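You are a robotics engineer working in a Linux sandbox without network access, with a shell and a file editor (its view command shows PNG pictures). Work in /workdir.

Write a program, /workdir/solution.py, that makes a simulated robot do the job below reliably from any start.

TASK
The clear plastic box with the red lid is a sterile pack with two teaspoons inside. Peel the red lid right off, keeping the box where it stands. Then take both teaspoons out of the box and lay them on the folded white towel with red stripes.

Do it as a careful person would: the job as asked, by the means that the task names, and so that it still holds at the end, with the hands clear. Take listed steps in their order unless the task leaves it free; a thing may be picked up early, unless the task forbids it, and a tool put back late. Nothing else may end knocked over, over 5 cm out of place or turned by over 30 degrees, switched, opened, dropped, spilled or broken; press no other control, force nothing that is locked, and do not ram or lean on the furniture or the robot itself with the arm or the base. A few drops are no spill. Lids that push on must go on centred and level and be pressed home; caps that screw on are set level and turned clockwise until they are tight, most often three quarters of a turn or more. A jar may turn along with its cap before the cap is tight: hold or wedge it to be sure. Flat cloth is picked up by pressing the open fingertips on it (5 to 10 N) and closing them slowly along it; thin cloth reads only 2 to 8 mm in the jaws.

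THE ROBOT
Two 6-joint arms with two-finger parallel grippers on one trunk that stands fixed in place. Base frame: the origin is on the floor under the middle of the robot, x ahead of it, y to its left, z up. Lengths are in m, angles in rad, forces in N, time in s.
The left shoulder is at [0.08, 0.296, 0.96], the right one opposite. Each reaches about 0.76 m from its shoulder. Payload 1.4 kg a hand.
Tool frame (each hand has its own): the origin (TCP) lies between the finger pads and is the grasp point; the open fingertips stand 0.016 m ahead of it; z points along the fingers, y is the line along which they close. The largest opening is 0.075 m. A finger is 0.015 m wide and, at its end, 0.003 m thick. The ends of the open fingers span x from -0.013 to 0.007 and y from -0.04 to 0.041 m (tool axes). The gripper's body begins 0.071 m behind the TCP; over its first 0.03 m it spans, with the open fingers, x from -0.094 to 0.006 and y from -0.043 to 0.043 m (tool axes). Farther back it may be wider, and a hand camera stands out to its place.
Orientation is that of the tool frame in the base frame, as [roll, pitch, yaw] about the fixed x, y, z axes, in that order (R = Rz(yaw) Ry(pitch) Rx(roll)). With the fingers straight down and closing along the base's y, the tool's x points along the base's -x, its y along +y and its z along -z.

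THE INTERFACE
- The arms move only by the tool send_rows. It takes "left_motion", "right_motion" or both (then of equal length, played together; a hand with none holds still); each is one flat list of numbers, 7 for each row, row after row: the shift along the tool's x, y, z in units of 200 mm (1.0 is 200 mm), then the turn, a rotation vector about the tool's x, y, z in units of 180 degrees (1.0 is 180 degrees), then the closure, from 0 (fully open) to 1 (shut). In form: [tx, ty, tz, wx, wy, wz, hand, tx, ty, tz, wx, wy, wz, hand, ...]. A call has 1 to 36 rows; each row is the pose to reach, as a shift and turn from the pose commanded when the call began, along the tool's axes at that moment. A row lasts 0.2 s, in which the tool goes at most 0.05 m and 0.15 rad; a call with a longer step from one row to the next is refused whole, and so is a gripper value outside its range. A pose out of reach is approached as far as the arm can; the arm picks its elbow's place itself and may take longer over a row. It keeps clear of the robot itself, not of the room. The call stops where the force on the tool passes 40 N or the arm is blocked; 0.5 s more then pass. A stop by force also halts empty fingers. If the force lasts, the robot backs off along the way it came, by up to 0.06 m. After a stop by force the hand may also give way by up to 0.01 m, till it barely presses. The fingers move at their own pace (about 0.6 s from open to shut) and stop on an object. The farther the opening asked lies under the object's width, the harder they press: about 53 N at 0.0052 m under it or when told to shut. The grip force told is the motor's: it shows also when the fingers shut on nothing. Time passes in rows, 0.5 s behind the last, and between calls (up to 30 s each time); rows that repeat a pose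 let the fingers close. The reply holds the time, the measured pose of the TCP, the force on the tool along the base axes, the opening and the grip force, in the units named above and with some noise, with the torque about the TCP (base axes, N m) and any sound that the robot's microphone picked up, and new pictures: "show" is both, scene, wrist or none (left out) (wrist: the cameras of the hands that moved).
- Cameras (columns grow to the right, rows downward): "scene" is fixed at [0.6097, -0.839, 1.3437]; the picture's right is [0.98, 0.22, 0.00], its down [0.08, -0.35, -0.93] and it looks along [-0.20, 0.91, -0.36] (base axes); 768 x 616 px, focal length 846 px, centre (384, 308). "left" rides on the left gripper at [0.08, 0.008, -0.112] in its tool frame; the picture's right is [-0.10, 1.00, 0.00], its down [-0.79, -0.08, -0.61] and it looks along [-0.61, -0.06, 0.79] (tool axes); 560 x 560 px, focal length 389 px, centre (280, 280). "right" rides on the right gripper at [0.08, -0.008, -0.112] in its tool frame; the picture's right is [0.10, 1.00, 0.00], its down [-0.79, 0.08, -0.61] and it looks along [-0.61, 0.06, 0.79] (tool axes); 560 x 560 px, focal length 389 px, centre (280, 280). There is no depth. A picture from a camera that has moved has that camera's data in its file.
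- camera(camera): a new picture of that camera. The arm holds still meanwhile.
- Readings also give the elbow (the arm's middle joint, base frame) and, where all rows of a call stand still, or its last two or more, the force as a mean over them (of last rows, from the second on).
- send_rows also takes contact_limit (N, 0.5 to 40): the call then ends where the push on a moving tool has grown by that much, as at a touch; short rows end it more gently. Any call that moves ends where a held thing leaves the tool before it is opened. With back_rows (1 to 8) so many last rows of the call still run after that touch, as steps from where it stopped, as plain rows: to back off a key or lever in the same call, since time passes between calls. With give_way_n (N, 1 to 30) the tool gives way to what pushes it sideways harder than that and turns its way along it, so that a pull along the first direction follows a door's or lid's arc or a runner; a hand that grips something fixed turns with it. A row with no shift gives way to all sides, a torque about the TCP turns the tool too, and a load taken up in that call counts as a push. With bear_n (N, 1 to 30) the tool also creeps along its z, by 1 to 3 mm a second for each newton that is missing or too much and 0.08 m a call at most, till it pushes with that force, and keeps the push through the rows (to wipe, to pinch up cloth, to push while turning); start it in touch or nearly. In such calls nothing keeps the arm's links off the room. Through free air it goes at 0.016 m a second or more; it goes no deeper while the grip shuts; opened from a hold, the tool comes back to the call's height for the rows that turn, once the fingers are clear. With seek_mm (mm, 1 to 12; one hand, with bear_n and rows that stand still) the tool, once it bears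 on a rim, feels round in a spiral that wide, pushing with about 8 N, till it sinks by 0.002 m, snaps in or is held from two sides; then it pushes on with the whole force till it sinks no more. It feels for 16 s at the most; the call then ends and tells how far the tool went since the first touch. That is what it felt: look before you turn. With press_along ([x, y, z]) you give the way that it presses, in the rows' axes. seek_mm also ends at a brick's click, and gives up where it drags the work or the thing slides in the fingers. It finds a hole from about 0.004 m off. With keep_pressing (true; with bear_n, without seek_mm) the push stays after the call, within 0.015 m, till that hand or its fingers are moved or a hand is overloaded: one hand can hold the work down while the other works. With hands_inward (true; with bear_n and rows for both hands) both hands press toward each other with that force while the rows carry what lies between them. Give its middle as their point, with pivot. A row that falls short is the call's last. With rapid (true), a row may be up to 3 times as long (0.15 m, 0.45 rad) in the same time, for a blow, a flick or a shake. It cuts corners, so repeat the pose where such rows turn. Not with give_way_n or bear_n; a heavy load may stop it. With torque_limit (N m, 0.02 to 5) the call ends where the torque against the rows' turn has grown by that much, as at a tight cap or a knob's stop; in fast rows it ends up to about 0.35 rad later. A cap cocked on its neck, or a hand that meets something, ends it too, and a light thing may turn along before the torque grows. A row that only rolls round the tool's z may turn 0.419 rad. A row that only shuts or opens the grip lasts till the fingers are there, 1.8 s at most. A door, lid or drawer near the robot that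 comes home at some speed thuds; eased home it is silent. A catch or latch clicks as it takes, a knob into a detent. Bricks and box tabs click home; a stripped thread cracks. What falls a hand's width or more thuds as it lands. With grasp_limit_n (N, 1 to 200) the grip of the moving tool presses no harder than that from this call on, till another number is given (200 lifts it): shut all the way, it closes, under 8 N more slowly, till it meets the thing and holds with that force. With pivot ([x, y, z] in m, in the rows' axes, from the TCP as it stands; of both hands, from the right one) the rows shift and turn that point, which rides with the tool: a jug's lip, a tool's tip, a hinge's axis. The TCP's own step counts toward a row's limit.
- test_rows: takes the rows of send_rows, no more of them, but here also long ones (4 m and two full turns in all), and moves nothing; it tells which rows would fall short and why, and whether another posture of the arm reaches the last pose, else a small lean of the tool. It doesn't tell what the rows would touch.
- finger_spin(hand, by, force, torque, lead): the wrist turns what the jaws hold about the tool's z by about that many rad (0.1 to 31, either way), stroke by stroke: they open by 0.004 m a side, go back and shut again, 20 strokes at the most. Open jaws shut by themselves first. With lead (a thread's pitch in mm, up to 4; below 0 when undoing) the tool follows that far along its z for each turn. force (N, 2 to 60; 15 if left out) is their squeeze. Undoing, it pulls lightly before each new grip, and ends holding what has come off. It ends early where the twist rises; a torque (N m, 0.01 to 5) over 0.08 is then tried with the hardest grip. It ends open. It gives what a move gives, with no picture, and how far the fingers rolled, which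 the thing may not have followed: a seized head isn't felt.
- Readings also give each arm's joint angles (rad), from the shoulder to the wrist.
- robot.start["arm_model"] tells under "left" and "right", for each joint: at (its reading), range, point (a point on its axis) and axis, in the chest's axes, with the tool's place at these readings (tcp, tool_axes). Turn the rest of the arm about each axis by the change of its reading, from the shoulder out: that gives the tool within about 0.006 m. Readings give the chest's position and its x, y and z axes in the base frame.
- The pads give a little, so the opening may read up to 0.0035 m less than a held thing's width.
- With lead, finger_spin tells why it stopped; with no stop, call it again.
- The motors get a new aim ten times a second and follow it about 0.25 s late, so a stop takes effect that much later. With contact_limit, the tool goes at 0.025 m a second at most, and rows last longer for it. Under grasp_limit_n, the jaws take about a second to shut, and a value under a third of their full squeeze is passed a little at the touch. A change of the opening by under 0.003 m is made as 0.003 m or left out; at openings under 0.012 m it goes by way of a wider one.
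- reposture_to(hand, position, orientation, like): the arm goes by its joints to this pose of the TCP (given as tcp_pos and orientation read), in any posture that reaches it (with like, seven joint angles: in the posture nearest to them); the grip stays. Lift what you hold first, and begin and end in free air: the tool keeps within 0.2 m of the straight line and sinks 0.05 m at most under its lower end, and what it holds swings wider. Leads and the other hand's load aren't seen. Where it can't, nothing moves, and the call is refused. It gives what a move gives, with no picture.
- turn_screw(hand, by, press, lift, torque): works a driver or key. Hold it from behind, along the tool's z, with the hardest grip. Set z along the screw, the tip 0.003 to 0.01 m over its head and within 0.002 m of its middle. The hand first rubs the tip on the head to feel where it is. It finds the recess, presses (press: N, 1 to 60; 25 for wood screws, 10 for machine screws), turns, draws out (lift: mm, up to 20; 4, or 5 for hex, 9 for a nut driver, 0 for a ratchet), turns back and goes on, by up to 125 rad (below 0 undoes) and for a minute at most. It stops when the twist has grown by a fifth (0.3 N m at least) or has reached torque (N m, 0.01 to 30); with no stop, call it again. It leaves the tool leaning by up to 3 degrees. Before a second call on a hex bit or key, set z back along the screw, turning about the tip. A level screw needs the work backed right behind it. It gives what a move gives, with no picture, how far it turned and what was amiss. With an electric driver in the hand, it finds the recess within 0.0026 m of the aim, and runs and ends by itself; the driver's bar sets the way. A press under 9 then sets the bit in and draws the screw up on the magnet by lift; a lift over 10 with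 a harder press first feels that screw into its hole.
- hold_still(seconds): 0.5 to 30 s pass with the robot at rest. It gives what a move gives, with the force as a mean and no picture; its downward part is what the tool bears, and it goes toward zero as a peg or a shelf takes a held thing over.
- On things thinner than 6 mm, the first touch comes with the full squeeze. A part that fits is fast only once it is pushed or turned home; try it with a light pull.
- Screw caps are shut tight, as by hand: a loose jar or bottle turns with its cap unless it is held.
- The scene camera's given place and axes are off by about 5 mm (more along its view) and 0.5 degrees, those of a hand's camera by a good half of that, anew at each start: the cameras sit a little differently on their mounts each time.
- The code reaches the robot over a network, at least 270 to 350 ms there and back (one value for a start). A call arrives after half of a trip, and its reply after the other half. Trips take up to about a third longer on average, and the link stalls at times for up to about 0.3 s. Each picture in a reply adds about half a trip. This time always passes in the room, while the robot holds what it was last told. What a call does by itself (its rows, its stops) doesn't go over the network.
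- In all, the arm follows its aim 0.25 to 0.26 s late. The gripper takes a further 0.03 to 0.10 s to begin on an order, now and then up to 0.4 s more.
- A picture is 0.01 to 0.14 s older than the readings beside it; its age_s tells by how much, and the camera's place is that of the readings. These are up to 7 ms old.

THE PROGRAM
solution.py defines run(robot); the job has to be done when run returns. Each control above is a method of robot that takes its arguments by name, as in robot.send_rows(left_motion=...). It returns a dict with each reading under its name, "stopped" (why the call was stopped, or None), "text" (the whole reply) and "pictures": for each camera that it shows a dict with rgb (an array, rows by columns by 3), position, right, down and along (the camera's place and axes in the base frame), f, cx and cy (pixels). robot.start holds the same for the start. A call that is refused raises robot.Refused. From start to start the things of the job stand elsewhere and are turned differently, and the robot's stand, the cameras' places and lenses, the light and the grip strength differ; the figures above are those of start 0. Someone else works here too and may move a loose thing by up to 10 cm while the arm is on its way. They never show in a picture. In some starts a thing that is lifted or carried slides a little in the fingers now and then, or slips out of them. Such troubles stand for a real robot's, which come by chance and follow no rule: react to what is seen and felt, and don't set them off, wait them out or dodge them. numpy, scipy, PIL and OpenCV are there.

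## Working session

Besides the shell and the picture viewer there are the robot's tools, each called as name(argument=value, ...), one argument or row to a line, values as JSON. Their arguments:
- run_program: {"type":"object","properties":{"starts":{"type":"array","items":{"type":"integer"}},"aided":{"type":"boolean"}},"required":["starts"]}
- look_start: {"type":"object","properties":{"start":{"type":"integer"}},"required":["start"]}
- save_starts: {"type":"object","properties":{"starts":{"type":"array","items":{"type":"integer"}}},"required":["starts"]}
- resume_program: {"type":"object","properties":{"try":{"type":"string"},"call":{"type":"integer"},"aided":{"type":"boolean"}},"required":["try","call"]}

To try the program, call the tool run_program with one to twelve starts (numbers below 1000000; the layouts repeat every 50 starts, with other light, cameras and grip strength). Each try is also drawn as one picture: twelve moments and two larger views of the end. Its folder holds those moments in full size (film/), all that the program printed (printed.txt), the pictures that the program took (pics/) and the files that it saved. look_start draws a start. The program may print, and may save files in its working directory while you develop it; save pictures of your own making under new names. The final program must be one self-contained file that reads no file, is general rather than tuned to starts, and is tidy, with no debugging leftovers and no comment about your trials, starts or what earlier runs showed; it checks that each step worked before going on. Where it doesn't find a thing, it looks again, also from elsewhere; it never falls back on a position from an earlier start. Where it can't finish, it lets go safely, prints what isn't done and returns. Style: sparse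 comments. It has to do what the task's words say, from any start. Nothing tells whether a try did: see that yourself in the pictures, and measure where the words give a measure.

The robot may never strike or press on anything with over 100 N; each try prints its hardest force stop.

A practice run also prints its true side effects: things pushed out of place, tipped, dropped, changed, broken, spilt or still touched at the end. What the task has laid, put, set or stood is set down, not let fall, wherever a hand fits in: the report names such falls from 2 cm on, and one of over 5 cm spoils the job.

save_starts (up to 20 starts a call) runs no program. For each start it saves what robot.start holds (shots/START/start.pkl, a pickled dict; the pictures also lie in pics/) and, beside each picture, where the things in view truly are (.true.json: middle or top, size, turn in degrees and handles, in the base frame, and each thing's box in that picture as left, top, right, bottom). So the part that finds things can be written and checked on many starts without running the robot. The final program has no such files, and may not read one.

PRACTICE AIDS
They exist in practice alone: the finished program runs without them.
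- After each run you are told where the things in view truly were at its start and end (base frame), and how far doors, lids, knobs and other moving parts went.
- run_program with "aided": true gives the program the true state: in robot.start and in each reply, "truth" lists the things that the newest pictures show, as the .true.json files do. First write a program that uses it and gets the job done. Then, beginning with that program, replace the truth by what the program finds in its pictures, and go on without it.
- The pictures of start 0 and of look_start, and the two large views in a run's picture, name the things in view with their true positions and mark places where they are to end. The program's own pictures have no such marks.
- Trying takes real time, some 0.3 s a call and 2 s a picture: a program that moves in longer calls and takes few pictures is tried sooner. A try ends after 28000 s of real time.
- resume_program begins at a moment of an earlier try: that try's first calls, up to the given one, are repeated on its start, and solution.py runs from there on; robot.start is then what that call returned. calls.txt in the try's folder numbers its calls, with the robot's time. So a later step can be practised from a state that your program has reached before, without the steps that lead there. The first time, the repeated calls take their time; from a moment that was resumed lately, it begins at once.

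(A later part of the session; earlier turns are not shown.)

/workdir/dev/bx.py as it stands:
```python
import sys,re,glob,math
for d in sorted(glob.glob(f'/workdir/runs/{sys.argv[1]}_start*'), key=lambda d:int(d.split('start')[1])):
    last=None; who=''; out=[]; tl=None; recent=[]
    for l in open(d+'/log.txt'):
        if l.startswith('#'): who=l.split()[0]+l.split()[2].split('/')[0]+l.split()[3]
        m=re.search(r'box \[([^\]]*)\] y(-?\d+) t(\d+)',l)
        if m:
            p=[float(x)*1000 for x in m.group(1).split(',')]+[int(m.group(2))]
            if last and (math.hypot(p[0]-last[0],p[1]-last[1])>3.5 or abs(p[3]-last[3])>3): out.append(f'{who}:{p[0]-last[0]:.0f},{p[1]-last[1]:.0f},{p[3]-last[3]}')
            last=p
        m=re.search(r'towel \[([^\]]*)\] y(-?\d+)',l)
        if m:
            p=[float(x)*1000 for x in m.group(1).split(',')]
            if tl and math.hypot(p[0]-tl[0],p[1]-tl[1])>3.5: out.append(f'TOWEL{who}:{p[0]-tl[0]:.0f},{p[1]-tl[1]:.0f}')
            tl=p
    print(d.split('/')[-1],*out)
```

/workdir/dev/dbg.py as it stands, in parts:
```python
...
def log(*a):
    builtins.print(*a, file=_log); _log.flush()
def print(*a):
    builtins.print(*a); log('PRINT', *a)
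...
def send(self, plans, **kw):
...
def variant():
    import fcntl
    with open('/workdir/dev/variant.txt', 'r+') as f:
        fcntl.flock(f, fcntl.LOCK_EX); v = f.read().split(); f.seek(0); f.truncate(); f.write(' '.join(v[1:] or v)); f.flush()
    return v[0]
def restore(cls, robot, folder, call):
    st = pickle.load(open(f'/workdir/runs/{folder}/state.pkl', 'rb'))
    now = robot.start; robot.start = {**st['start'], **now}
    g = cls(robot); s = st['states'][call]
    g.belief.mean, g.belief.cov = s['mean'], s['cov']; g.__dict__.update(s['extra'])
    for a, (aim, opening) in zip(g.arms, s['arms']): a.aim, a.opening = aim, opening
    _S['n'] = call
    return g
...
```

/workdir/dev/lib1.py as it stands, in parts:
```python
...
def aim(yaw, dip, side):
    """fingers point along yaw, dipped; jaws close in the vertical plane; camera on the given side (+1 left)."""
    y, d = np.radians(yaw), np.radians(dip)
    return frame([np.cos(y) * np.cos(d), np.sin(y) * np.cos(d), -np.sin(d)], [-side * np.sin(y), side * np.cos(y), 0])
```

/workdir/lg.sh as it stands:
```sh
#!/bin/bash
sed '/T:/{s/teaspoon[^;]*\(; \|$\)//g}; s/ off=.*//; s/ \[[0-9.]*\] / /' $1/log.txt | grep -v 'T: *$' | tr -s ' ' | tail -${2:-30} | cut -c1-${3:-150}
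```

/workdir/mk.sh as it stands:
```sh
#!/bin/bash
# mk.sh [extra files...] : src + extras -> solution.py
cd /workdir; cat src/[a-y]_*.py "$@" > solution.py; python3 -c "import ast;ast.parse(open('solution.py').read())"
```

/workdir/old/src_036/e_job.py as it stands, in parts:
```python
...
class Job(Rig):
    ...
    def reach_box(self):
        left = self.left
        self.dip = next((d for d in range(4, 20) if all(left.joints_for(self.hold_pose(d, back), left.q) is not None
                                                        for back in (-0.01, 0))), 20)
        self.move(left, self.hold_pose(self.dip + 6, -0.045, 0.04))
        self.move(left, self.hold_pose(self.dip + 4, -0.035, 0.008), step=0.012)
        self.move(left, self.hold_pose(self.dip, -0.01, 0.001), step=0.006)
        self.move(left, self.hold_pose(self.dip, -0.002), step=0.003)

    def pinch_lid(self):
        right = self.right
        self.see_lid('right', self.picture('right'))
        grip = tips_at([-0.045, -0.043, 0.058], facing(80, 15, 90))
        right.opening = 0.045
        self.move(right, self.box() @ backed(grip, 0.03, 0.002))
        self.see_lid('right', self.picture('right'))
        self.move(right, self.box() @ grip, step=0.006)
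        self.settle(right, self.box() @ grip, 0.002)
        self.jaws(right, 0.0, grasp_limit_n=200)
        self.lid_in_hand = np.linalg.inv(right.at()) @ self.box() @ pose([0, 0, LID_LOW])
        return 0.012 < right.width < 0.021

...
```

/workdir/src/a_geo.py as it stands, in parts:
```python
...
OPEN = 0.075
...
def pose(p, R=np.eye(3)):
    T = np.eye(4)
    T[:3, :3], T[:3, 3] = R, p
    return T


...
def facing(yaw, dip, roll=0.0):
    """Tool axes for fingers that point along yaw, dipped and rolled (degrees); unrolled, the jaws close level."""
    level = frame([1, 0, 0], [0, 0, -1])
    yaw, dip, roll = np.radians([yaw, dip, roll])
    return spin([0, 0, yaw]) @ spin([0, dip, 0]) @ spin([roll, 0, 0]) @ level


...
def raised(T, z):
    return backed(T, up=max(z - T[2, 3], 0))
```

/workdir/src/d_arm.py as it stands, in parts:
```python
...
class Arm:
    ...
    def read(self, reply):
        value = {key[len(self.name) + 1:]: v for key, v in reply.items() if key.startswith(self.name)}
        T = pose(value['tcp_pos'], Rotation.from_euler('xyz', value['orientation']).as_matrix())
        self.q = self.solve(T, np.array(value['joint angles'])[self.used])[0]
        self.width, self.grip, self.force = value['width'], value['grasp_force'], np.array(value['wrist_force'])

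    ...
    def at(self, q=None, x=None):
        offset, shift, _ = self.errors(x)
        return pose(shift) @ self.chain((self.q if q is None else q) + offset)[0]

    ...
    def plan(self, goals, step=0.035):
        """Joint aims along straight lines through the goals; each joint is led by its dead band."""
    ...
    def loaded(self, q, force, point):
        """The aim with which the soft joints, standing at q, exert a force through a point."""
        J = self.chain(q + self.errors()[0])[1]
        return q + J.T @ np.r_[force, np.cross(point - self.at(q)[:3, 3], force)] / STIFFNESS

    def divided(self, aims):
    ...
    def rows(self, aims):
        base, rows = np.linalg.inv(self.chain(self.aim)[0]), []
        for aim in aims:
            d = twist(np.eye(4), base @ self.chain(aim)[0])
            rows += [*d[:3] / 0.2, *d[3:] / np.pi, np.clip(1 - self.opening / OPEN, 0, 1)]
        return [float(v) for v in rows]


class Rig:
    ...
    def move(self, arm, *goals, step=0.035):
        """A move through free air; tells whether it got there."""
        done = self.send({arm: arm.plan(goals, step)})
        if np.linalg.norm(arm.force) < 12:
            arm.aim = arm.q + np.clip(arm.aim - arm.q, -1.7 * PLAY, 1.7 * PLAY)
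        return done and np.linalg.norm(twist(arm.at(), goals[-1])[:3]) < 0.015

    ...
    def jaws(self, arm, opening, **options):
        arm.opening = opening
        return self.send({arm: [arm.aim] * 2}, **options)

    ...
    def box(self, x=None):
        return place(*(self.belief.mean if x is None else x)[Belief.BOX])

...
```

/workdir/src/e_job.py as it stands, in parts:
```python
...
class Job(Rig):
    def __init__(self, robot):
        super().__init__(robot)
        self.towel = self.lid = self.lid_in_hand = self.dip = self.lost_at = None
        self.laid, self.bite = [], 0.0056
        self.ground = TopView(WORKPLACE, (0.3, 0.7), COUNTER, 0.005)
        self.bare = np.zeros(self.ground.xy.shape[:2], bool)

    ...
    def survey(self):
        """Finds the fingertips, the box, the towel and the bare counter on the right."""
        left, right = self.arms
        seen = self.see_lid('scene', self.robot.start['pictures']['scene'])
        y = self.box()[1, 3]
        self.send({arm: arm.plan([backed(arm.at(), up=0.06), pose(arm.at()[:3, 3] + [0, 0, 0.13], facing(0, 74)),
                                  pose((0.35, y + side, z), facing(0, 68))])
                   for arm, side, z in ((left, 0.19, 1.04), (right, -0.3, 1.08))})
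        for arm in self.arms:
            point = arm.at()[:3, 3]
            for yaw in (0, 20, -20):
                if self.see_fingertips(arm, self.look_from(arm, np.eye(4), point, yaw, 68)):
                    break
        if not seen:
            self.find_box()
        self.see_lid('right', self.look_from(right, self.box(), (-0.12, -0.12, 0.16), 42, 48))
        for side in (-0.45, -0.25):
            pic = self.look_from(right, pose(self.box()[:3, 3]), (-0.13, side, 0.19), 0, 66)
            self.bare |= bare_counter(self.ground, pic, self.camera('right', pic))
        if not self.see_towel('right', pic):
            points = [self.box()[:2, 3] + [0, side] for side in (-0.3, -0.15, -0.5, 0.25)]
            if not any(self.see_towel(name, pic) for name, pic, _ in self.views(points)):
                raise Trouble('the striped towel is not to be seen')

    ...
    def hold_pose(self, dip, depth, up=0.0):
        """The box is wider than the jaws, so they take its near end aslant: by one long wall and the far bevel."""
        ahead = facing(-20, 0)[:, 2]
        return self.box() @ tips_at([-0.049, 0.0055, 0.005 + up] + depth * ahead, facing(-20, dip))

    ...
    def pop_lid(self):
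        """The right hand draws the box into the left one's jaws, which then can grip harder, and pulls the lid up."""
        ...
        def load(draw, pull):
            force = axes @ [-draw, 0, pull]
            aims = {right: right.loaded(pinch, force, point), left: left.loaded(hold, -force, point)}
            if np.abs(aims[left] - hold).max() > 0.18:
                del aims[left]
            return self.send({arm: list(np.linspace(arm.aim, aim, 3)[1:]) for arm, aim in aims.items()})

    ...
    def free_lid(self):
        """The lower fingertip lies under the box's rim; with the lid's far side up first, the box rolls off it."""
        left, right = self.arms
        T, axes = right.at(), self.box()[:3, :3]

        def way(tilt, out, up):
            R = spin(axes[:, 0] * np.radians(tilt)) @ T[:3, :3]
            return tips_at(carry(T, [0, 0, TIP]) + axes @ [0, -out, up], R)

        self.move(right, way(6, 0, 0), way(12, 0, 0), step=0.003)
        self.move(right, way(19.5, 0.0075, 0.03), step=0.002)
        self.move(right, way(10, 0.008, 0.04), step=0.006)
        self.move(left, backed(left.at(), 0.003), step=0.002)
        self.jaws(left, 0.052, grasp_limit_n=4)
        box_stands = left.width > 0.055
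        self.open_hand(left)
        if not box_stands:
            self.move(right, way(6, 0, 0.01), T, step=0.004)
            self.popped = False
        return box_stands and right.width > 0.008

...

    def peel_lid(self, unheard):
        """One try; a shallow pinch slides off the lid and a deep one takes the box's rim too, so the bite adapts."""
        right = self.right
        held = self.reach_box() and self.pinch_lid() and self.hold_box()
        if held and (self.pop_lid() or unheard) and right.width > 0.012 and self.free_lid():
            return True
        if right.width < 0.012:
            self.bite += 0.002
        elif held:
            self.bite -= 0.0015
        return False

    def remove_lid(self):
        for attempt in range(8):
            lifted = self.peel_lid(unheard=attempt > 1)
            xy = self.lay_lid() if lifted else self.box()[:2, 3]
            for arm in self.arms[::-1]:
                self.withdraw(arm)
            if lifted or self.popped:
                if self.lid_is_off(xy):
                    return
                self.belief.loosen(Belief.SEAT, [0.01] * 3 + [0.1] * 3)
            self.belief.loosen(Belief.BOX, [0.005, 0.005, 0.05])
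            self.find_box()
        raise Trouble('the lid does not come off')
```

```bash
cd /workdir; python3 - <<'E'
p='src/e_job.py'; s=open(p).read()
s=s.replace("""        self.laid, self.bite = [], 0.0056
""","""        self.laid, self.bite, self.loose = [], 0.0056, False
""")
s=s.replace("""        left, right = self.arms
        for attempt in range(5):
            self.jaws(left, 0.062, grasp_limit_n=6)
            if left.width > 0.068:
                return True
            deeper = min((0.07 - left.width) / 0.8, 0.006)
            self.jaws(left, OPEN)
            if attempt == 0:
                self.move(left, self.hold_pose(self.dip, deeper - 0.002), step=0.003)
            else:  # the counter's edge may be stopping the left hand
                shift = -deeper * self.box()[:3, 0]
                self.move(right, pose(shift) @ right.at(), step=0.003)
                self.belief.mean[:2] += shift[:2]
        return False
""","""        left = self.left
        for attempt in range(5):
            self.jaws(left, 0.062, grasp_limit_n=6)
            if left.width > 0.068:
                return True
            deeper = min((0.07 - left.width) / 0.8, 0.006)
            self.jaws(left, OPEN)
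            if attempt == 0 and left.force[0] > -7:
                self.move(left, self.hold_pose(self.dip, deeper - 0.002), step=0.003)
            else:
                self.draw_box(1.5 + 200 * deeper)
        return False

    def draw_box(self, force):
        \"\"\"Where the counter's edge stops the left hand, the right one brings the box a little nearer.\"\"\"
        right, before = self.right, self.right.at()
        self.send({right: [right.loaded(right.q, -force * self.box()[:3, 0], before[:3, 3])] * 3})
        self.send({right: [right.q] * 2})
        self.belief.mean[:2] += (right.at() - before)[:2, 3]
""")
s=s.replace("""            self.popped = False
        return box_stands""","""            self.popped, self.loose = False, True
        return box_stands""")
s=s.replace("def peel_lid(self, unheard):","def peel_lid(self):")
s=s.replace("(self.pop_lid() or unheard)","(self.pop_lid() or self.loose)")
s=s.replace("""            lifted = self.peel_lid(unheard=attempt > 1)
""","""            self.loose |= attempt > 1  # a pop may go unheard
            lifted = self.peel_lid()
""")
s=s.replace("self.bite -= 0.0015","self.bite -= 0.0025")
open(p,'w').write(s)
E
cat > dev/t_bite.py <<'E'


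def _run(robot):
    job = Job(robot); job.bite = float(variant()) / 1000; log('VARIANT', job.bite)
    job.survey(); job.remove_lid(); log('BITE', job.bite)
E
echo "10 10 13 13" > dev/variant.txt; ./mk.sh dev/dbg.py dev/t_bite.py
```

```text
(no output)
```

run_program(
  starts=[112,115,113,109],
  aided=true,
)

```text
start 112: the program ran to its end; ended at 184 s after 112 calls; force stops 0; side effects: none; picture: runs/054_start112/film.png
truly, at the start (base frame, m): food box middle [0.55, 0.13, 0.93], turned 0.0 degrees; teaspoon middle [0.55, 0.142, 0.912], turned 1.0 degrees; folded tea towel middle [0.518, -0.156, 0.908], turned 175.0 degrees; teaspoon middle [0.55, 0.118, 0.911], turned 1.0 degrees; lid middle [0.55, 0.13, 0.959], turned 0.0 degrees; cutlery drawer middle [0.623, 0.406, 0.726], slid to 0.0 (shut 0.0, open 0.42); crockery cupboard door middle [0.427, -0.182, 0.475], turned to 0.0 degrees (shut 0.0, open 100.0)
truly, at the end (base frame, m): food box middle [0.521, 0.13, 0.93], turned -19.0 degrees; teaspoon middle [0.525, 0.142, 0.911], turned -18.0 degrees; folded tea towel middle [0.518, -0.156, 0.908], turned 175.0 degrees; teaspoon middle [0.517, 0.118, 0.911], turned -17.0 degrees; lid middle [0.564, -0.367, 0.918], turned -92.0 degrees; mug middle [0.73, 0.19, 0.947], turned 160.0 degrees; mug middle [0.72, 0.315, 0.947], turned -150.0 degrees; dish cloth middle [0.835, -0.035, 0.906], its own corners [[0.742, -0.178, 0.903], [0.748, -0.178, 0.909], [0.78, 0.122, 0.909], [0.777, 0.121, 0.903]], 52% lying open; cutlery drawer middle [0.623, 0.406, 0.726], slid to 0.0 (shut 0.0, open 0.42)
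truly, parts that move: cutlery drawer slides from 0 (shut) to 420 (open) mm: 0 at the start, 0 to 0 on the way, 0 at the end; crockery cupboard door turns from 0 (shut) to 100 (open) degrees: 0 at the start, 0 to 0 on the way, 0 at the end

start 115: the program ran to its end; ended at 196 s after 123 calls; force stops 0; side effects: none; picture: runs/054_start115/film.png
truly, at the start (base frame, m): food box middle [0.55, 0.13, 0.93], turned 0.0 degrees; teaspoon middle [0.55, 0.142, 0.912], turned 1.0 degrees; folded tea towel middle [0.526, -0.029, 0.908], turned 98.0 degrees; teaspoon middle [0.55, 0.118, 0.911], turned 1.0 degrees; lid middle [0.55, 0.13, 0.959], turned 0.0 degrees; cutlery drawer middle [0.623, 0.406, 0.726], slid to 0.0 (shut 0.0, open 0.42); turner middle [0.67, 0.233, 0.718], turned 0.0 degrees; cutlery tray middle [0.64, 0.49, 0.733], turned -90.0 degrees; mug middle [0.72, 0.315, 0.947], turned -150.0 degrees; crockery cupboard door middle [0.427, -0.182, 0.475], turned to 0.0 degrees (shut 0.0, open 100.0)
truly, at the end (base frame, m): food box middle [0.542, 0.129, 0.93], turned -10.0 degrees; teaspoon middle [0.544, 0.142, 0.911], turned -9.0 degrees; folded tea towel middle [0.526, -0.029, 0.908], turned 98.0 degrees; teaspoon middle [0.539, 0.117, 0.911], turned -8.0 degrees; lid middle [0.533, -0.218, 0.918], turned -5.0 degrees; mug middle [0.73, 0.19, 0.947], turned 160.0 degrees; mug middle [0.72, 0.315, 0.947], turned -150.0 degrees; tea towel middle [0.835, -0.343, 0.903], its own corners [[0.666, -0.232, 0.901], [0.668, -0.237, 0.903], [0.675, -0.236, 0.904], [0.679, -0.236, 0.906]], 26% lying open; dish cloth middle [0.835, -0.035, 0.906], its own corners [[0.742, -0.178, 0.903], [0.748, -0.178, 0.909], [0.78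, 0.122, 0.909], [0.777, 0.121, 0.903]], 52% lying open; side plate middle [0.77, 0.485, 0.91], turned -90.0 degrees
truly, parts that move: cutlery drawer slides from 0 (shut) to 420 (open) mm: 0 at the start, 0 to 0 on the way, 0 at the end; crockery cupboard door turns from 0 (shut) to 100 (open) degrees: 0 at the start, 0 to 0 on the way, 0 at the end
job.survey(); job.remove_lid(); log('BITE', job.bite)
                  ~~~~~~~~~~~~~~^^
  File "solution.py", line 983, in remove_lid
    self.withdraw(arm)
    ~~~~~~~~~~~~~^^^^^
  File "solution.py", line 951, in withdraw
    self.park(arm)
    ~~~~~~~~~^^^^^
  File "solution.py", line 723, in park
    raise Trouble(f'the {arm.name} arm is blocked')
<run_path>.Trouble: the right arm is blocked

start 113: the program ran to its end; ended at 213 s after 122 calls; force stops 0; side effects: none; picture: runs/054_start113/film.png
truly, at the start (base frame, m): food box middle [0.55, 0.13, 0.93], turned 0.0 degrees; teaspoon middle [0.55, 0.142, 0.912], turned 1.0 degrees; folded tea towel middle [0.569, -0.049, 0.908], turned 10.0 degrees; teaspoon middle [0.55, 0.118, 0.911], turned 1.0 degrees; lid middle [0.55, 0.13, 0.959], turned 0.0 degrees; cutlery drawer middle [0.623, 0.406, 0.726], slid to 0.0 (shut 0.0, open 0.42); crockery cupboard door middle [0.427, -0.182, 0.475], turned to 0.0 degrees (shut 0.0, open 100.0)
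truly, at the end (base frame, m): food box middle [0.553, 0.127, 0.93], turned -4.0 degrees; teaspoon middle [0.554, 0.139, 0.911], turned -3.0 degrees; folded tea towel middle [0.569, -0.049, 0.908], turned 10.0 degrees; teaspoon middle [0.552, 0.114, 0.911], turned -3.0 degrees; mug middle [0.73, 0.19, 0.947], turned 160.0 degrees; lid middle [0.57, -0.262, 0.918], turned -30.0 degrees; mug middle [0.72, 0.315, 0.947], turned -150.0 degrees; dish cloth middle [0.835, -0.035, 0.906], its own corners [[0.742, -0.178, 0.903], [0.748, -0.178, 0.909], [0.78, 0.122, 0.909], [0.777, 0.121, 0.903]], 52% lying open; cutlery drawer middle [0.623, 0.406, 0.726], slid to 0.0 (shut 0.0, open 0.42)
truly, parts that move: cutlery drawer slides from 0 (shut) to 420 (open) mm: 0 at the start, 0 to 0 on the way, 0 at the end; crockery cupboard door turns from 0 (shut) to 100 (open) degrees: 0 at the start, 0 to 0 on the way, 0 at the end

start 109: the program ran to its end; ended at 375 s after 231 calls; force stops 0; side effects: none; picture: runs/054_start109/film.png
truly, at the start (base frame, m): food box middle [0.5, 0.18, 0.93], turned 0.0 degrees; teaspoon middle [0.5, 0.192, 0.912], turned 1.0 degrees; folded tea towel middle [0.462, -0.094, 0.908], turned 136.0 degrees; teaspoon middle [0.5, 0.168, 0.911], turned 1.0 degrees; lid middle [0.5, 0.18, 0.959], turned 0.0 degrees; cutlery drawer middle [0.573, 0.456, 0.726], slid to 0.0 (shut 0.0, open 0.42); mug middle [0.67, 0.365, 0.947], turned -150.0 degrees; mug middle [0.68, 0.24, 0.947], turned 160.0 degrees
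truly, at the end (base frame, m): food box middle [0.489, 0.174, 0.93], turned -12.0 degrees; teaspoon middle [0.492, 0.187, 0.911], turned -11.0 degrees; folded tea towel middle [0.462, -0.094, 0.908], turned 136.0 degrees; teaspoon middle [0.487, 0.162, 0.911], turned -10.0 degrees; lid middle [0.525, -0.317, 0.918], turned -93.0 degrees; mug middle [0.68, 0.24, 0.947], turned 160.0 degrees; mug middle [0.67, 0.365, 0.947], turned -150.0 degrees; dish cloth middle [0.785, 0.015, 0.906], its own corners [[0.692, -0.128, 0.903], [0.698, -0.128, 0.909], [0.73, 0.172, 0.909], [0.727, 0.171, 0.903]], 52% lying open
truly, parts that move: cutlery drawer slides from 0 (shut) to 420 (open) mm: 0 at the start, 0 to 0 on the way, 0 at the end
```

```bash
cd /workdir; for s in 112 115 113 109; do echo == $s; grep "VARIANT\|BITE\|step \|heard" runs/054_start$s/log.txt | grep -v "find_box\|reach_box True\|pinch_lid True" | tr -s ' ' | tr '\n' ';' | cut -c1-600; echo; done; python3 dev/bx.py 054; ./lg.sh runs/054_start115 32 170 | head -24
```

```text
== 112
VARIANT 0.01; step hold_box True; step pop_lid False; step hold_box True; heard: pop; step pop_lid True; step free_lid True; step lid_is_off True [ 556. -368.] -90;BITE 0.0075;

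== 115
VARIANT 0.013; step hold_box True; heard: pop; step pop_lid True; step free_lid False; step hold_box True; step pop_lid False; step free_lid True; job.survey(); job.remove_lid(); log('BITE', job.bite);

== 113
VARIANT 0.01; step hold_box True; heard: pop; step pop_lid True; step free_lid False; step hold_box True; step pop_lid False; step free_lid True; step lid_is_off True [ 568. -268.] -30;BITE 0.0075;

== 109
VARIANT 0.013; step hold_box True; heard: pop; step pop_lid True; step free_lid False; step hold_box True; step pop_lid False; step free_lid False; step hold_box True; step pop_lid False; step free_lid False; step hold_box True; step pop_lid False; step free_lid True; step lid_is_off True [ 520. -320.] -90;BITE 0.005499999999999998;

054_start109 #46free_lidR:-5,0,1 #47free_lidR:-2,-6,-1 #51free_lidR:5,5,0 #96free_lidR:-5,0,1 #97free_lidR:-2,-7,-1 #101free_lidR:5,2,0 #131hold_boxR:-7,4,1 #150free_lidR:-6,1,1 #151free_lidR:-4,-6,0 #155free_lidR:6,4,0 #207free_lidR:-3,-3,-1 #212open_handL:3,1,4
054_start112 #90free_lidR:-5,-2,-3 #106withdrawL:-28,4,-10 #107parkL:4,-1,-1
054_start113 #46free_lidR:-10,0,2 #47free_lidR:1,-7,-2 #51free_lidR:7,3,0 #52open_handR:1,0,-4 #73reach_boxL:4,1,2 #98free_lidR:-3,-3,-2
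054_start115 #51free_lidR:2,4,0 #52free_lidR:-7,-2,1 #53free_lidR:-1,-6,-1 #57free_lidR:3,3,-1 #62withdrawL:-12,1,-5 #106free_lidR:-3,-2,-2 #109free_lidL:4,0,6
#114 lay_lid/move R tip=[ 12.5 -378.5 27.3] dip=27 lead=[ 2. -0.8 -15.4] F=[ 3.3 -3.4 2.9] w=17.8 g=7 
 T: lid [0.535, -0.211, 0.922] y-8 t10
#115 lay_lid/jaws R tip=[ 12.7 -381.8 20.8] dip=28 lead=[ 2.5 3.7 -0.7] F=[-0.4 0.6 3.4] w=25.8 g=0 
 T: lid [0.535, -0.214, 0.919] y-8 t1
#116 lay_lid/move R tip=[ 13. -398.8 14.5] dip=29 lead=[4.7 0.3 6.4] F=[-2.6 3.3 -0.2] w=25.8 g=0 
 T: lid [0.533, -0.219, 0.919] y-5 t0
#117 lay_lid/move R tip=[ 23.9 -416.2 77.6] dip=29 lead=[-6.8 1.4 10.3] F=[-3.5 3.7 -1.9] w=25.8 g=0 
 T: lid [0.533, -0.218, 0.918] y-5 t0
#118 open_hand/jaws R tip=[ 25.8 -416.8 79.4] dip=29 lead=[-3.1 -0.5 3.8] F=[-3.9 4.2 -2. ] w=74.6 g=0 
#119 withdraw/move R tip=[ 25.4 -448.1 94.4] dip=31 lead=[-2.7 -0.4 11.1] F=[-1.5 3.1 -3.5] w=74.6 g=0 
#120 park/move R tip=[ 25.4 -448.1 94.4] dip=31 lead=[-150.7 -54.1 67.1] F=[-1.7 2.6 -3. ] w=74.6 g=0 
#121 park/move R tip=[ 25.3 -446.2 102. ] dip=31 lead=[-150.9 -56. 59.5] F=[-1.9 2.1 -4. ] w=74.6 g=0 
#122 park/move R tip=[ 27.6 -443.6 125.3] dip=31 lead=[-153. -58.3 36.3] F=[ 4.9 -2.3 -1.9] w=74.6 g=0 
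#123 park/move R tip=[ 27.9 -443. 126.7] dip=30 lead=[-153.4 -58.9 34.9] F=[ 1.9 -1. -1.5] w=74.6 g=0 
Traceback (most recent call last):
 File "solution.py", line 1340, in run
 _run(robot)
 ~~~~^^^^^^^
 File "solution.py", line 1358, in _run
 job.survey(); job.remove_lid(); log('BITE', job.bite)
 ~~~~~~~~~~~~~~^^
 File "solution.py", line 983, in remove_lid
 self.withdraw(arm)
 ~~~~~~~~~~~~~^^^^^
```

```bash
cd /workdir; ./lg.sh runs/054_start112 1000 160 | awk '/step pinch_lid/{n++} n==2' | head -48
```

```text
 step pinch_lid True
#79 hold_box/jaws L tip=[-49.2 2.2 7.6] dip=3 lead=[-0.6 0.7 -4.5] F=[-1.7 1.7 2.7] w=70.0 g=7 
 T: lid [0.55, 0.129, 0.961] y-3 t2
 step hold_box True
#80 pop_lid/load R tip=[-47. -38.5 62.2] dip=14 lead=[-16.8 3.5 -4.3] F=[-5.4 -3.2 0.1] w=17.3 g=55 
#80 pop_lid/load L tip=[-48.3 4. 8.2] dip=3 lead=[5.8 4.3 7.6] F=[-4.3 1.7 1.3] w=70.0 g=6 
 T: towel [0.518, -0.156, 0.908] y175 t0; 
#81 pop_lid/load R tip=[-48.4 -37.8 63.1] dip=14 lead=[-40.3 8.1 -8.6] F=[ 3.2 -0.5 0.8] w=17.3 g=55 
#81 pop_lid/load L tip=[-47.6 5.7 8.9] dip=3 lead=[13.4 11. 18.1] F=[-7.6 2.3 2.5] w=70.0 g=6 
 T: box [0.55, 0.128, 0.932] y-3 t2; 
#82 pop_lid/jaws L tip=[-47.6 5.5 9.1] dip=3 lead=[13.4 11.2 17.9] F=[-7.7 3.7 0.6] w=69.7 g=19 
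#83 pop_lid/load R tip=[-48.1 -37.9 63.9] dip=14 lead=[-39.7 9.7 4.7] F=[ 4.5 -0.7 -3.6] w=17.1 g=55 
#83 pop_lid/load L tip=[-47.8 5.2 8. ] dip=3 lead=[ 8.5 13.5 -0.6] F=[-6.6 2.1 0.5] w=69.7 g=20 
#84 pop_lid/load R tip=[-48.1 -37.8 64.2] dip=14 lead=[-39.4 10.2 11.4] F=[ 4.8 -0.4 -3.6] w=17.1 g=54 
#84 pop_lid/load L tip=[-48.1 5.4 7.4] dip=3 lead=[ 5.9 14.5 -9.7] F=[-8. 1.9 5.9] w=69.7 g=19 
#85 pop_lid/load R tip=[-48.2 -38. 64.9] dip=14 lead=[-39.2 10.8 17.8] F=[ 5. -1.6 -3.5] w=17.1 g=55 
#85 pop_lid/load L tip=[-48.2 5.1 7. ] dip=3 lead=[ 2.9 16. -18.9] F=[-7.6 2.7 4.4] w=69.7 g=20 
 T: box [0.55, 0.128, 0.932] y-3 t3; lid [0.55, 0.129, 0.961] y-3 t3
#86 pop_lid/load R tip=[-49.6 -37.3 68.9] dip=13 lead=[-37.9 10.6 20.9] F=[ 4.5 -0.6 -5.1] w=16.9 g=55 
#86 pop_lid/load L tip=[-48.1 5.4 6.9] dip=3 lead=[ -0.7 17.2 -28.2] F=[-5.9 0.1 1.7] w=69.5 g=19 
 heard: pop
 T: box [0.55, 0.128, 0.933] y-3 t3; lid [0.549, 0.13, 0.964] y-3 t3
#87 g/pop_lid L tip=[-48.6 2.9 7.5] dip=3 lead=[-1.2 0.1 -4.4] F=[-2.3 0. 0.5] w=69.5 g=19 
#87 g/pop_lid R tip=[-44.5 -40.4 65. ] dip=14 lead=[ -2.9 -3. -14.4] F=[ 0.2 -0.3 1.4] w=16.7 g=55 
 T: box [0.551, 0.128, 0.932] y-3 t2; lid [0.551, 0.129, 0.963] y-4 t4
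#88 open_hand/jaws L tip=[-48.7 2.5 7.6] dip=3 lead=[-1.1 0.4 -4.5] F=[-1.7 -0.4 -0.7] w=75.1 g=0 
 T: box [0.551, 0.128, 0.932] y-3 t3; towel [0.518, -0.156, 0.908] y175 t0
 step pop_lid True
#89 free_lid/move R tip=[-43.3 -41.7 63.3] dip=2 lead=[-2.2 -1.2 -4.6] F=[-0.3 -0.1 0.9] w=16.0 g=55 
 T: box [0.551, 0.128, 0.931] y-4 t0; lid [0.551, 0.128, 0.965] y-4 t4
#90 free_lid/move R tip=[-43.5 -47. 88. ] dip=-5 lead=[ 0.9 -3. 1.2] F=[-1.4 1.5 0.7] w=16.0 g=55 
 T: box [0.546, 0.126, 0.937] y-7 t7; lid [0.55, 0.123, 0.994] y-3 t10
#91 free_lid/move R tip=[-43. -48. 104.] dip=3 lead=[ 0.3 -1.9 8.2] F=[-1.8 -0.2 -2.7] w=16.0 g=55 
 T: lid [0.55, 0.124, 1.004] y-3 t2
#92 free_lid/move L tip=[-49.5 2.9 8.1] dip=3 lead=[-3.3 2.1 2.4] F=[ 2.7 -1.6 -2.7] w=75.1 g=0 
 T: box [0.546, 0.126, 0.937] y-7 t6; lid [0.55, 0.123, 1.004] y-3 t2
#93 free_lid/jaws L tip=[-50. 3.1 8.1] dip=3 lead=[-2.6 1.7 2.7] F=[ 2.8 -2. 0. ] w=71.3 g=6 
 T: box [0.545, 0.127, 0.937] y-7 t7; towel [0.518, -0.156, 0.908] y175 t0; 
#94 open_hand/jaws L tip=[-50. 3.5 8.1] dip=3 lead=[-2.5 1.4 2.8] F=[ 2.5 -1.8 -2.7] w=75.1 g=0 
 T: box [0.545, 0.127, 0.937] y-7 t6; lid [0.551, 0.123, 1.004] y-3 t2
 step free_lid True
#95 lay_lid/move R tip=[ -1.2 -452.4 65.6] dip=14 lead=[-1.7 -2.2 -1.2] F=[ 1.4 0.1 -2. ] w=16.0 g=55 
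 T: lid [0.568, -0.369, 0.962] y-92 t9
#96 lay_lid/move R tip=[ 5.1 -452.4 45.1] dip=26 lead=[ -3.4 -0.1 -13.4] F=[-1.7 0.6 -0.3] w=16.0 g=54 
 T: lid [0.573, -0.369, 0.932] y-92 t21
#97 lay_lid/jaws R tip=[ 5. -452.4 45. ] dip=26 lead=[ 1.1 -0.7 -4.6] F=[-2.1 0.8 -0.2] w=16.6 g=9 
 T: box [0.545, 0.127, 0.937] y-8 t6
#98 lay_lid/move R tip=[ 4.1 -448.8 31.2] dip=26 lead=[ -6.3 -2.3 -21.3] F=[-1.4 -0.3 5. ] w=17.3 g=8 
```

```bash
cd /workdir; tail -8 runs/054_start115/calls.txt | cut -c1-400; python3 - <<'E'
import pickle,numpy as np
np.set_printoptions(precision=3,suppress=True,linewidth=160)
st=pickle.load(open('runs/054_start115/state.pkl','rb'))
for k in range(115,124): print(k, st['states'][k]['arms'][1])
print(st['start']['arm_model']['right']['range'])
E
```

```text
116 186.4 s send_rows
117 187.9 s send_rows
118 189.6 s send_rows
119 191.6 s send_rows
120 192.7 s send_rows
121 193.8 s send_rows
122 194.8 s send_rows
123 195.9 s send_rows
115 (array([-0.24 ,  0.782,  1.291,  1.132,  0.506, -0.235]), 0.026)
116 (array([-0.284,  0.822,  1.229,  1.234,  0.534, -0.312]), 0.026)
117 (array([-0.325,  0.789,  1.003,  1.481,  0.535, -0.387]), 0.075)
118 (array([-0.325,  0.789,  1.003,  1.481,  0.535, -0.387]), 0.075)
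119 (array([-0.399,  0.74 ,  0.988,  1.491,  0.561, -0.388]), 0.075)
120 (array([-0.401,  0.729,  1.021,  1.465,  0.579, -0.393]), 0.075)
121 (array([-0.397,  0.716,  1.013,  1.468,  0.58 , -0.361]), 0.075)
122 (array([-0.395,  0.675,  0.986,  1.466,  0.572, -0.298]), 0.075)
123 (array([-0.395,  0.677,  0.981,  1.469,  0.568, -0.285]), 0.075)
[[-2.58309, 3.01942], [-1.53589, 2.05949], [0.0, 0.0], [0.03491, 3.05433], [-1.53589, 1.53589], [0.03491, 3.10669], [-2.05949, 2.05949]]
```

View /workdir/runs/054_start115/film.png

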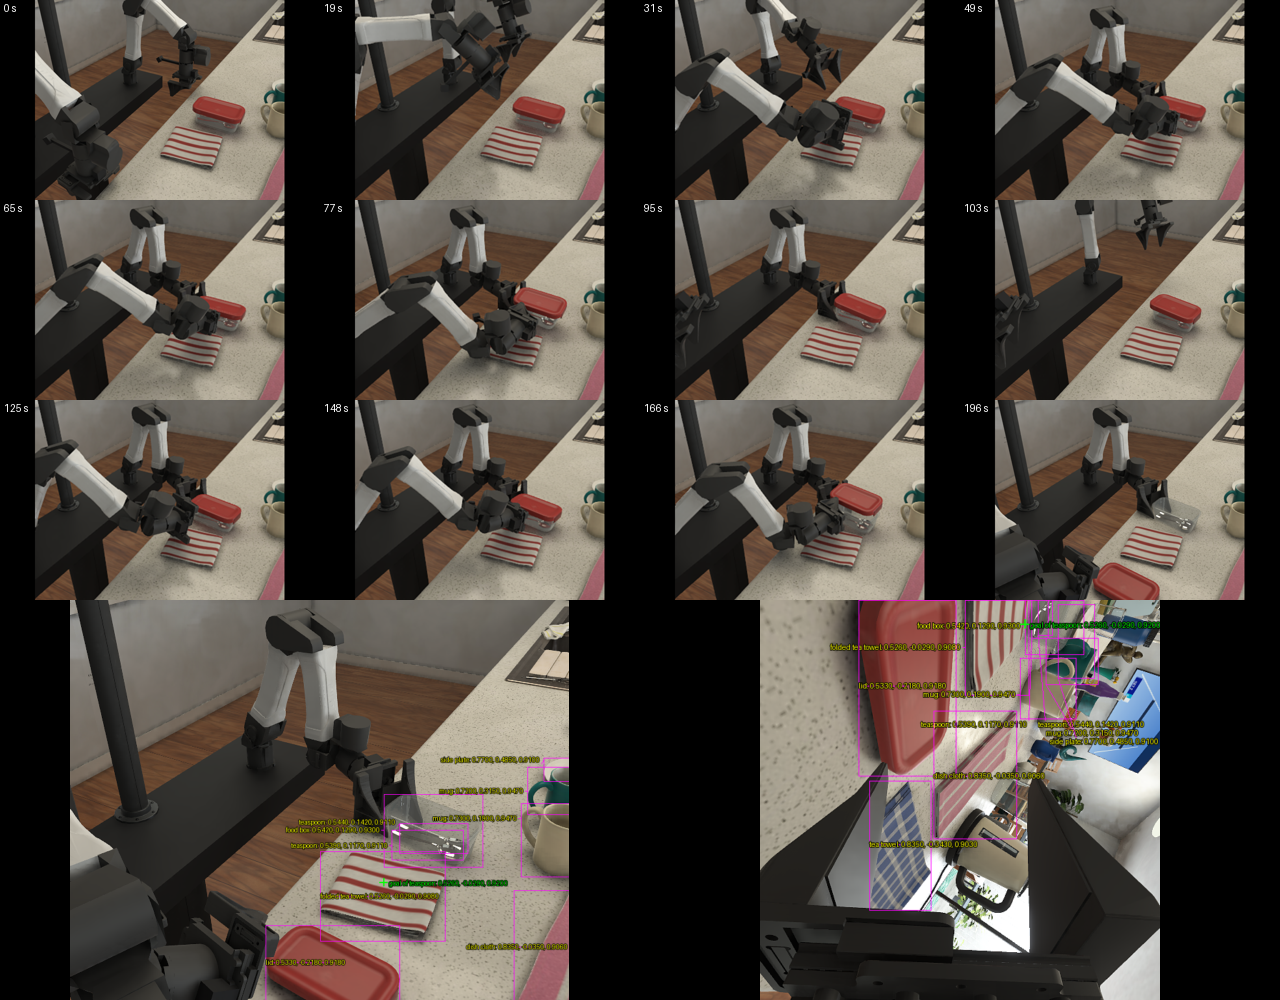

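```bash
cd /workdir; cat > dev/t_park.py <<'E'


def _run(robot):
    job = restore(Job, robot, '054_start115', 119); r = job.right
    T = pose((0.33, -0.38, 1.07), facing(30, 60))
    aims = r.divided(r.plan([raised(r.at(), 1.04), T]))
    np.set_printoptions(precision=3); log(r.q, r.aim); log(np.array(aims))
    log(robot.test_rows(right_motion=r.rows(aims))['text'])
    job.send({r: aims}); log(job.reply['text']); log(r.q)
E
./mk.sh dev/dbg.py dev/t_park.py
```

```text
(no output)
```

resume_program(
  try="runs/054_start115",
  call=119,
  aided=true,
)

```text
start 115: the program ran to its end; ended at 193 s after 2 calls; force stops 0; side effects: none; picture: runs/055_start115/film.png
truly, at the start (base frame, m): food box middle [0.55, 0.13, 0.93], turned 0.0 degrees; teaspoon middle [0.55, 0.142, 0.912], turned 1.0 degrees; folded tea towel middle [0.526, -0.029, 0.908], turned 98.0 degrees; teaspoon middle [0.55, 0.118, 0.911], turned 1.0 degrees; lid middle [0.55, 0.13, 0.959], turned 0.0 degrees; cutlery drawer middle [0.623, 0.406, 0.726], slid to 0.0 (shut 0.0, open 0.42); turner middle [0.67, 0.233, 0.718], turned 0.0 degrees; cutlery tray middle [0.64, 0.49, 0.733], turned -90.0 degrees; mug middle [0.72, 0.315, 0.947], turned -150.0 degrees; crockery cupboard door middle [0.427, -0.182, 0.475], turned to 0.0 degrees (shut 0.0, open 100.0)
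truly, at the end (base frame, m): food box middle [0.542, 0.129, 0.93], turned -10.0 degrees; teaspoon middle [0.544, 0.142, 0.911], turned -9.0 degrees; folded tea towel middle [0.526, -0.029, 0.908], turned 98.0 degrees; teaspoon middle [0.539, 0.117, 0.911], turned -8.0 degrees; lid middle [0.533, -0.218, 0.918], turned -5.0 degrees; mug middle [0.73, 0.19, 0.947], turned 160.0 degrees; turner middle [0.67, 0.233, 0.718], turned 0.0 degrees; mug middle [0.72, 0.315, 0.947], turned -150.0 degrees; cutlery drawer middle [0.623, 0.406, 0.726], slid to 0.0 (shut 0.0, open 0.42); tea towel middle [0.835, -0.343, 0.903], its own corners [[0.666, -0.232, 0.901], [0.668, -0.237, 0.903], [0.675, -0.236, 0.904], [0.679, -0.236, 0.906]], 26% lying open; dish cloth middle [0.835, -0.035, 0.906], its own corners [[0.742, -0.178, 0.903], [0.748, -0.178, 0.909], [0.78, 0.122, 0.909], [0.777, 0.121, 0.903]], 52% lying open; cutlery tray middle [0.64, 0.49, 0.733], turned -90.0 degrees; side plate middle [0.77, 0.485, 0.91], turned -90.0 degrees
truly, parts that move: cutlery drawer slides from 0 (shut) to 420 (open) mm: 0 at the start, 0 to 0 on the way, 0 at the end; crockery cupboard door turns from 0 (shut) to 100 (open) degrees: 0 at the start, 0 to 0 on the way, 0 at the end
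```

```bash
cd /workdir; cut -c1-700 runs/055_start115/log.txt
```

```text
[-0.393  0.744  1.006  1.478  0.568 -0.382] [-0.399  0.74   0.988  1.491  0.561 -0.388]
[[-0.391  0.719  0.951  1.523  0.559 -0.355]
 [-0.402  0.682  0.93   1.523  0.556 -0.308]
 [-0.407  0.618  0.995  1.523  0.635 -0.387]
 [-0.41   0.555  1.04   1.523  0.699 -0.454]
 [-0.411  0.493  1.084  1.523  0.761 -0.52 ]
 [-0.411  0.432  1.128  1.523  0.822 -0.585]
 [-0.413  0.353  1.194  1.483  0.88  -0.637]
 [-0.414  0.267  1.268  1.448  0.937 -0.686]
 [-0.415  0.18   1.342  1.414  0.991 -0.735]
 [-0.417  0.093  1.415  1.38   1.043 -0.786]
 [-0.418  0.004  1.486  1.346  1.093 -0.839]
 [-0.421 -0.085  1.557  1.314  1.141 -0.894]
 [-0.425 -0.176  1.626  1.283  1.184 -0.952]
 [-0.425 -0.176  1.626  1.283  1.184 -0.952]]
right hand would fall short: row 1, 2, 3, 4, 5, 6, 7 (row 1: joint 4 at its end (1 is at the shoulder); short by 0.02 m and 0.0 rad; another posture of the arm reaches the last pose)
#120 [193.1] run/_run R tip=[  25.123 -447.925   94.641] dip=31 lead=[-150.538  -54.31    66.944] F=[-2.1  3.1 -3.2] w=74.6 g=0 
      T: box [0.542, 0.129, 0.93] y-10 t0; teaspoon [0.544, 0.142, 0.911] y-9 t18; towel [0.526, -0.029, 0.908] y98 t0; teaspoon [0.539, 0.117, 0.911] y-8 t19; lid [0.533, -0.218, 0.918] y-5 t0
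time: 193.1
left_tcp_pos: [0.4809, 0.1536, 0.9039]
left_orientation: [-2.695, 1.494, 3.076]
left_wrist_force: [0.4, -1.8, -1.5]
left_moment: [-0.02, -0.03, 0.03]
left_width: 0.075
left_grasp_force: 0.1
left_joint angles: [0.229, 0.415, 0.0, 2.615, -1.388, 1.288, 0.012]
left_elbow: [0.183, 0.2709, 1.201]
right_tcp_pos: [0.4749, -0.3296, 0.9966]
right_orientation: [2.154, 0.237, 2.956]
right_wrist_force: [-2.1, 3.1, -3.2]
right_moment: [-0.12, -0.4, -0.02]
right_width: 0.0746
right_grasp_force: 0.1
right_joint angles: [-0.393, 0.745, 0.0, 1.005, 1.478, 0.567, -0.382]
right_elbow: [0.2439, -0.376, 1.1539]
right hand out of reach, approached as far as the arm can: row 1 (row 1: joint 4 at its end (1 is at the shoulder); short by 0.019 m and 0.0 rad)
right joints allow a turn about the tool's z of: [2.443, -1.745]
chest position: [0.0001, 0.0003, 0.96]
chest axes: [[1.0, 0.0, 0.0], [0.0, 1.0, 0.0], [0.0, 0.0, 1.0]]
[-0.394  0.743  1.008  1.477  0.567 -0.383]
END [108.  88.  73.] z0.911 [83. 64. 49.] z0.911
```

```bash
cd /workdir; cat > dev/t_park.py <<'E'


def _run(robot):
    job = restore(Job, robot, '054_start115', 119); r = job.right
    np.set_printoptions(precision=3); log(r.q, r.aim)
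    for v in (1.495, 1.5, 1.505, 1.51, 1.515, 1.52, 1.53, 1.54):
        a = r.aim.copy(); a[3] = v
        log(v, robot.test_rows(right_motion=r.rows([a]))['text'][:150])
        a = np.array([-0.391, 0.719, 0.951, v, 0.559, -0.355])
        log('   ', v, robot.test_rows(right_motion=r.rows([a]))['text'][:150])
E
./mk.sh dev/dbg.py dev/t_park.py; python3 - <<'E'
import pickle,glob,numpy as np
np.set_printoptions(precision=2,suppress=True,linewidth=160)
for d in sorted(glob.glob('/workdir/runs/04[0-9]_start*'))[:200]:
    try: st=pickle.load(open(d+'/state.pkl','rb'))
    except Exception as e: continue
    A=np.array([[s['arms'][0][0],s['arms'][1][0]] for s in st['states'].values()])
    ks=list(st['states'])
    m=np.abs(A[:,:,3]).max(0)
    if m.max()>1.47: print(d.split('/')[-1], m, [ks[i] for i in np.where(np.abs(A[:,:,3]).max(1)>1.47)[0]][:14])
E
```

```text
040_start122 [1.56 1.52] [10, 11, 25, 26, 27, 28, 29, 30, 31, 32, 33, 34, 35, 36]
040_start52 [1.53 1.39] [25, 26, 27, 28, 29, 30, 31, 32, 33, 34, 35, 36, 41, 42]
040_start54 [1.41 1.52] [10, 11, 82, 83]
040_start55 [1.56 1.38] [25, 26, 27, 28, 29, 30, 31, 32, 33, 34, 35, 36, 37, 38]
040_start56 [1.39 1.52] [10, 11, 80, 81, 98, 99]
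040_start57 [1.49 1.52] [54, 60, 61, 62, 70, 71]
040_start58 [1.45 1.52] [61, 66, 67, 84, 85, 102, 103]
041_start104 [1.49 1.44] [71, 72, 83, 84]
041_start204 [1.47 1.52] [10, 11, 75, 76, 87, 88]
041_start4 [1.41 1.52] [10, 11]
042_start104 [1.42 1.51] [93, 94, 121, 122]
042_start59 [1.57 1.52] [10, 11, 25, 26, 27, 28, 29, 30, 31, 32, 33, 34, 35, 36]
042_start61 [1.57 1.5 ] [12, 13, 27, 28, 29, 30, 31, 32, 33, 34, 35, 36, 37, 38]
042_start62 [1.49 1.52] [10, 11, 34, 35, 36, 56, 99, 100]
043_start62 [1.48 1.5 ] [10, 11, 35, 36]
043_start69 [1.56 1.51] [37, 38, 57, 220, 221, 222, 225, 226, 227, 233, 234, 235, 236, 237]
043_start70 [1.49 1.39] [36, 37, 87, 88]
045_start109 [1.56 1.49] [12, 13, 27, 28, 29, 30, 31, 32, 33, 34, 35, 36, 37, 38]
045_start63 [1.45 1.52] [57]
049_start109 [1.56 1.49] [12, 13, 27, 28, 29, 30, 31, 32, 33, 34, 35, 36, 37, 38]
049_start111 [1.57 1.52] [10, 11, 25, 26, 27, 28, 29, 30, 31, 32, 33, 34, 35, 52]
049_start112 [1.5  1.48] [10, 11, 35, 36, 37, 46, 47, 48, 49, 50, 51, 52, 53, 54]
049_start114 [1.47 1.49] [66, 67]
```

resume_program(
  try="runs/054_start115",
  call=119,
  aided=true,
)

```text
start 115: the program ran to its end; ended at 197 s after 16 calls; force stops 0; side effects: none; picture: runs/056_start115/film.png
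truly, at the start (base frame, m): food box middle [0.55, 0.13, 0.93], turned 0.0 degrees; teaspoon middle [0.55, 0.142, 0.912], turned 1.0 degrees; folded tea towel middle [0.526, -0.029, 0.908], turned 98.0 degrees; teaspoon middle [0.55, 0.118, 0.911], turned 1.0 degrees; lid middle [0.55, 0.13, 0.959], turned 0.0 degrees; cutlery drawer middle [0.623, 0.406, 0.726], slid to 0.0 (shut 0.0, open 0.42); turner middle [0.67, 0.233, 0.718], turned 0.0 degrees; cutlery tray middle [0.64, 0.49, 0.733], turned -90.0 degrees; mug middle [0.72, 0.315, 0.947], turned -150.0 degrees; crockery cupboard door middle [0.427, -0.182, 0.475], turned to 0.0 degrees (shut 0.0, open 100.0)
truly, at the end (base frame, m): food box middle [0.542, 0.129, 0.93], turned -10.0 degrees; teaspoon middle [0.544, 0.142, 0.911], turned -9.0 degrees; folded tea towel middle [0.526, -0.029, 0.908], turned 98.0 degrees; teaspoon middle [0.539, 0.117, 0.911], turned -8.0 degrees; lid middle [0.533, -0.218, 0.918], turned -5.0 degrees; mug middle [0.73, 0.19, 0.947], turned 160.0 degrees; mug middle [0.72, 0.315, 0.947], turned -150.0 degrees; tea towel middle [0.835, -0.343, 0.903], its own corners [[0.666, -0.232, 0.901], [0.668, -0.237, 0.903], [0.675, -0.236, 0.904], [0.679, -0.236, 0.906]], 26% lying open; dish cloth middle [0.835, -0.035, 0.906], its own corners [[0.742, -0.178, 0.903], [0.748, -0.178, 0.909], [0.78, 0.122, 0.909], [0.777, 0.121, 0.903]], 52% lying open; side plate middle [0.77, 0.485, 0.91], turned -90.0 degrees
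truly, parts that move: cutlery drawer slides from 0 (shut) to 420 (open) mm: 0 at the start, 0 to 0 on the way, 0 at the end; crockery cupboard door turns from 0 (shut) to 100 (open) degrees: 0 at the start, 0 to 0 on the way, 0 at the end
```

```bash
cd /workdir; cut -c1-200 runs/056_start115/log.txt
```

```text
[-0.393  0.744  1.006  1.478  0.568 -0.382] [-0.399  0.74   0.988  1.491  0.561 -0.388]
1.495 every row is in reach
    1.495 every row is in reach
1.5 every row is in reach
    1.5 right hand would fall short: row 1 (row 1: joint 4 at its end (1 is at the shoulder); short by 0.01 m and 0.0 rad; no clear posture reaches the last p
1.505 every row is in reach
    1.505 right hand would fall short: row 1 (row 1: joint 4 at its end (1 is at the shoulder); short by 0.011 m and 0.0 rad; no clear posture reaches the last 
1.51 right hand would fall short: row 1 (row 1: joint 4 at its end (1 is at the shoulder); short by 0.003 m and 0.017 rad; no clear posture reaches the las
    1.51 right hand would fall short: row 1 (row 1: joint 4 at its end (1 is at the shoulder); short by 0.019 m and 0.0 rad; no clear posture reaches the last 
1.515 right hand would fall short: row 1 (row 1: joint 4 at its end (1 is at the shoulder); short by 0.004 m and 0.035 rad; no clear posture reaches the las
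    1.515 right hand would fall short: row 1 (row 1: joint 4 at its end (1 is at the shoulder); short by 0.02 m and 0.0 rad; no clear posture reaches the last p
1.52 right hand would fall short: row 1 (row 1: joint 4 at its end (1 is at the shoulder); short by 0.005 m and 0.035 rad; no clear posture reaches the las
    1.52 right hand would fall short: row 1 (row 1: joint 4 at its end (1 is at the shoulder); short by 0.02 m and 0.0 rad; no clear posture reaches the last p
1.53 right hand would fall short: row 1 (row 1: joint 4 at its end (1 is at the shoulder); short by 0.007 m and 0.035 rad; no clear posture reaches the las
    1.53 right hand would fall short: row 1 (row 1: joint 4 at its end (1 is at the shoulder); short by 0.021 m and 0.017 rad; no clear posture reaches the las
1.54 right hand would fall short: row 1 (row 1: joint 4 at its end (1 is at the shoulder); short by 0.009 m and 0.052 rad; no clear posture reaches the las
    1.54 right hand would fall short: row 1 (row 1: joint 4 at its end (1 is at the shoulder); short by 0.021 m and 0.017 rad; no clear posture reaches the las
```

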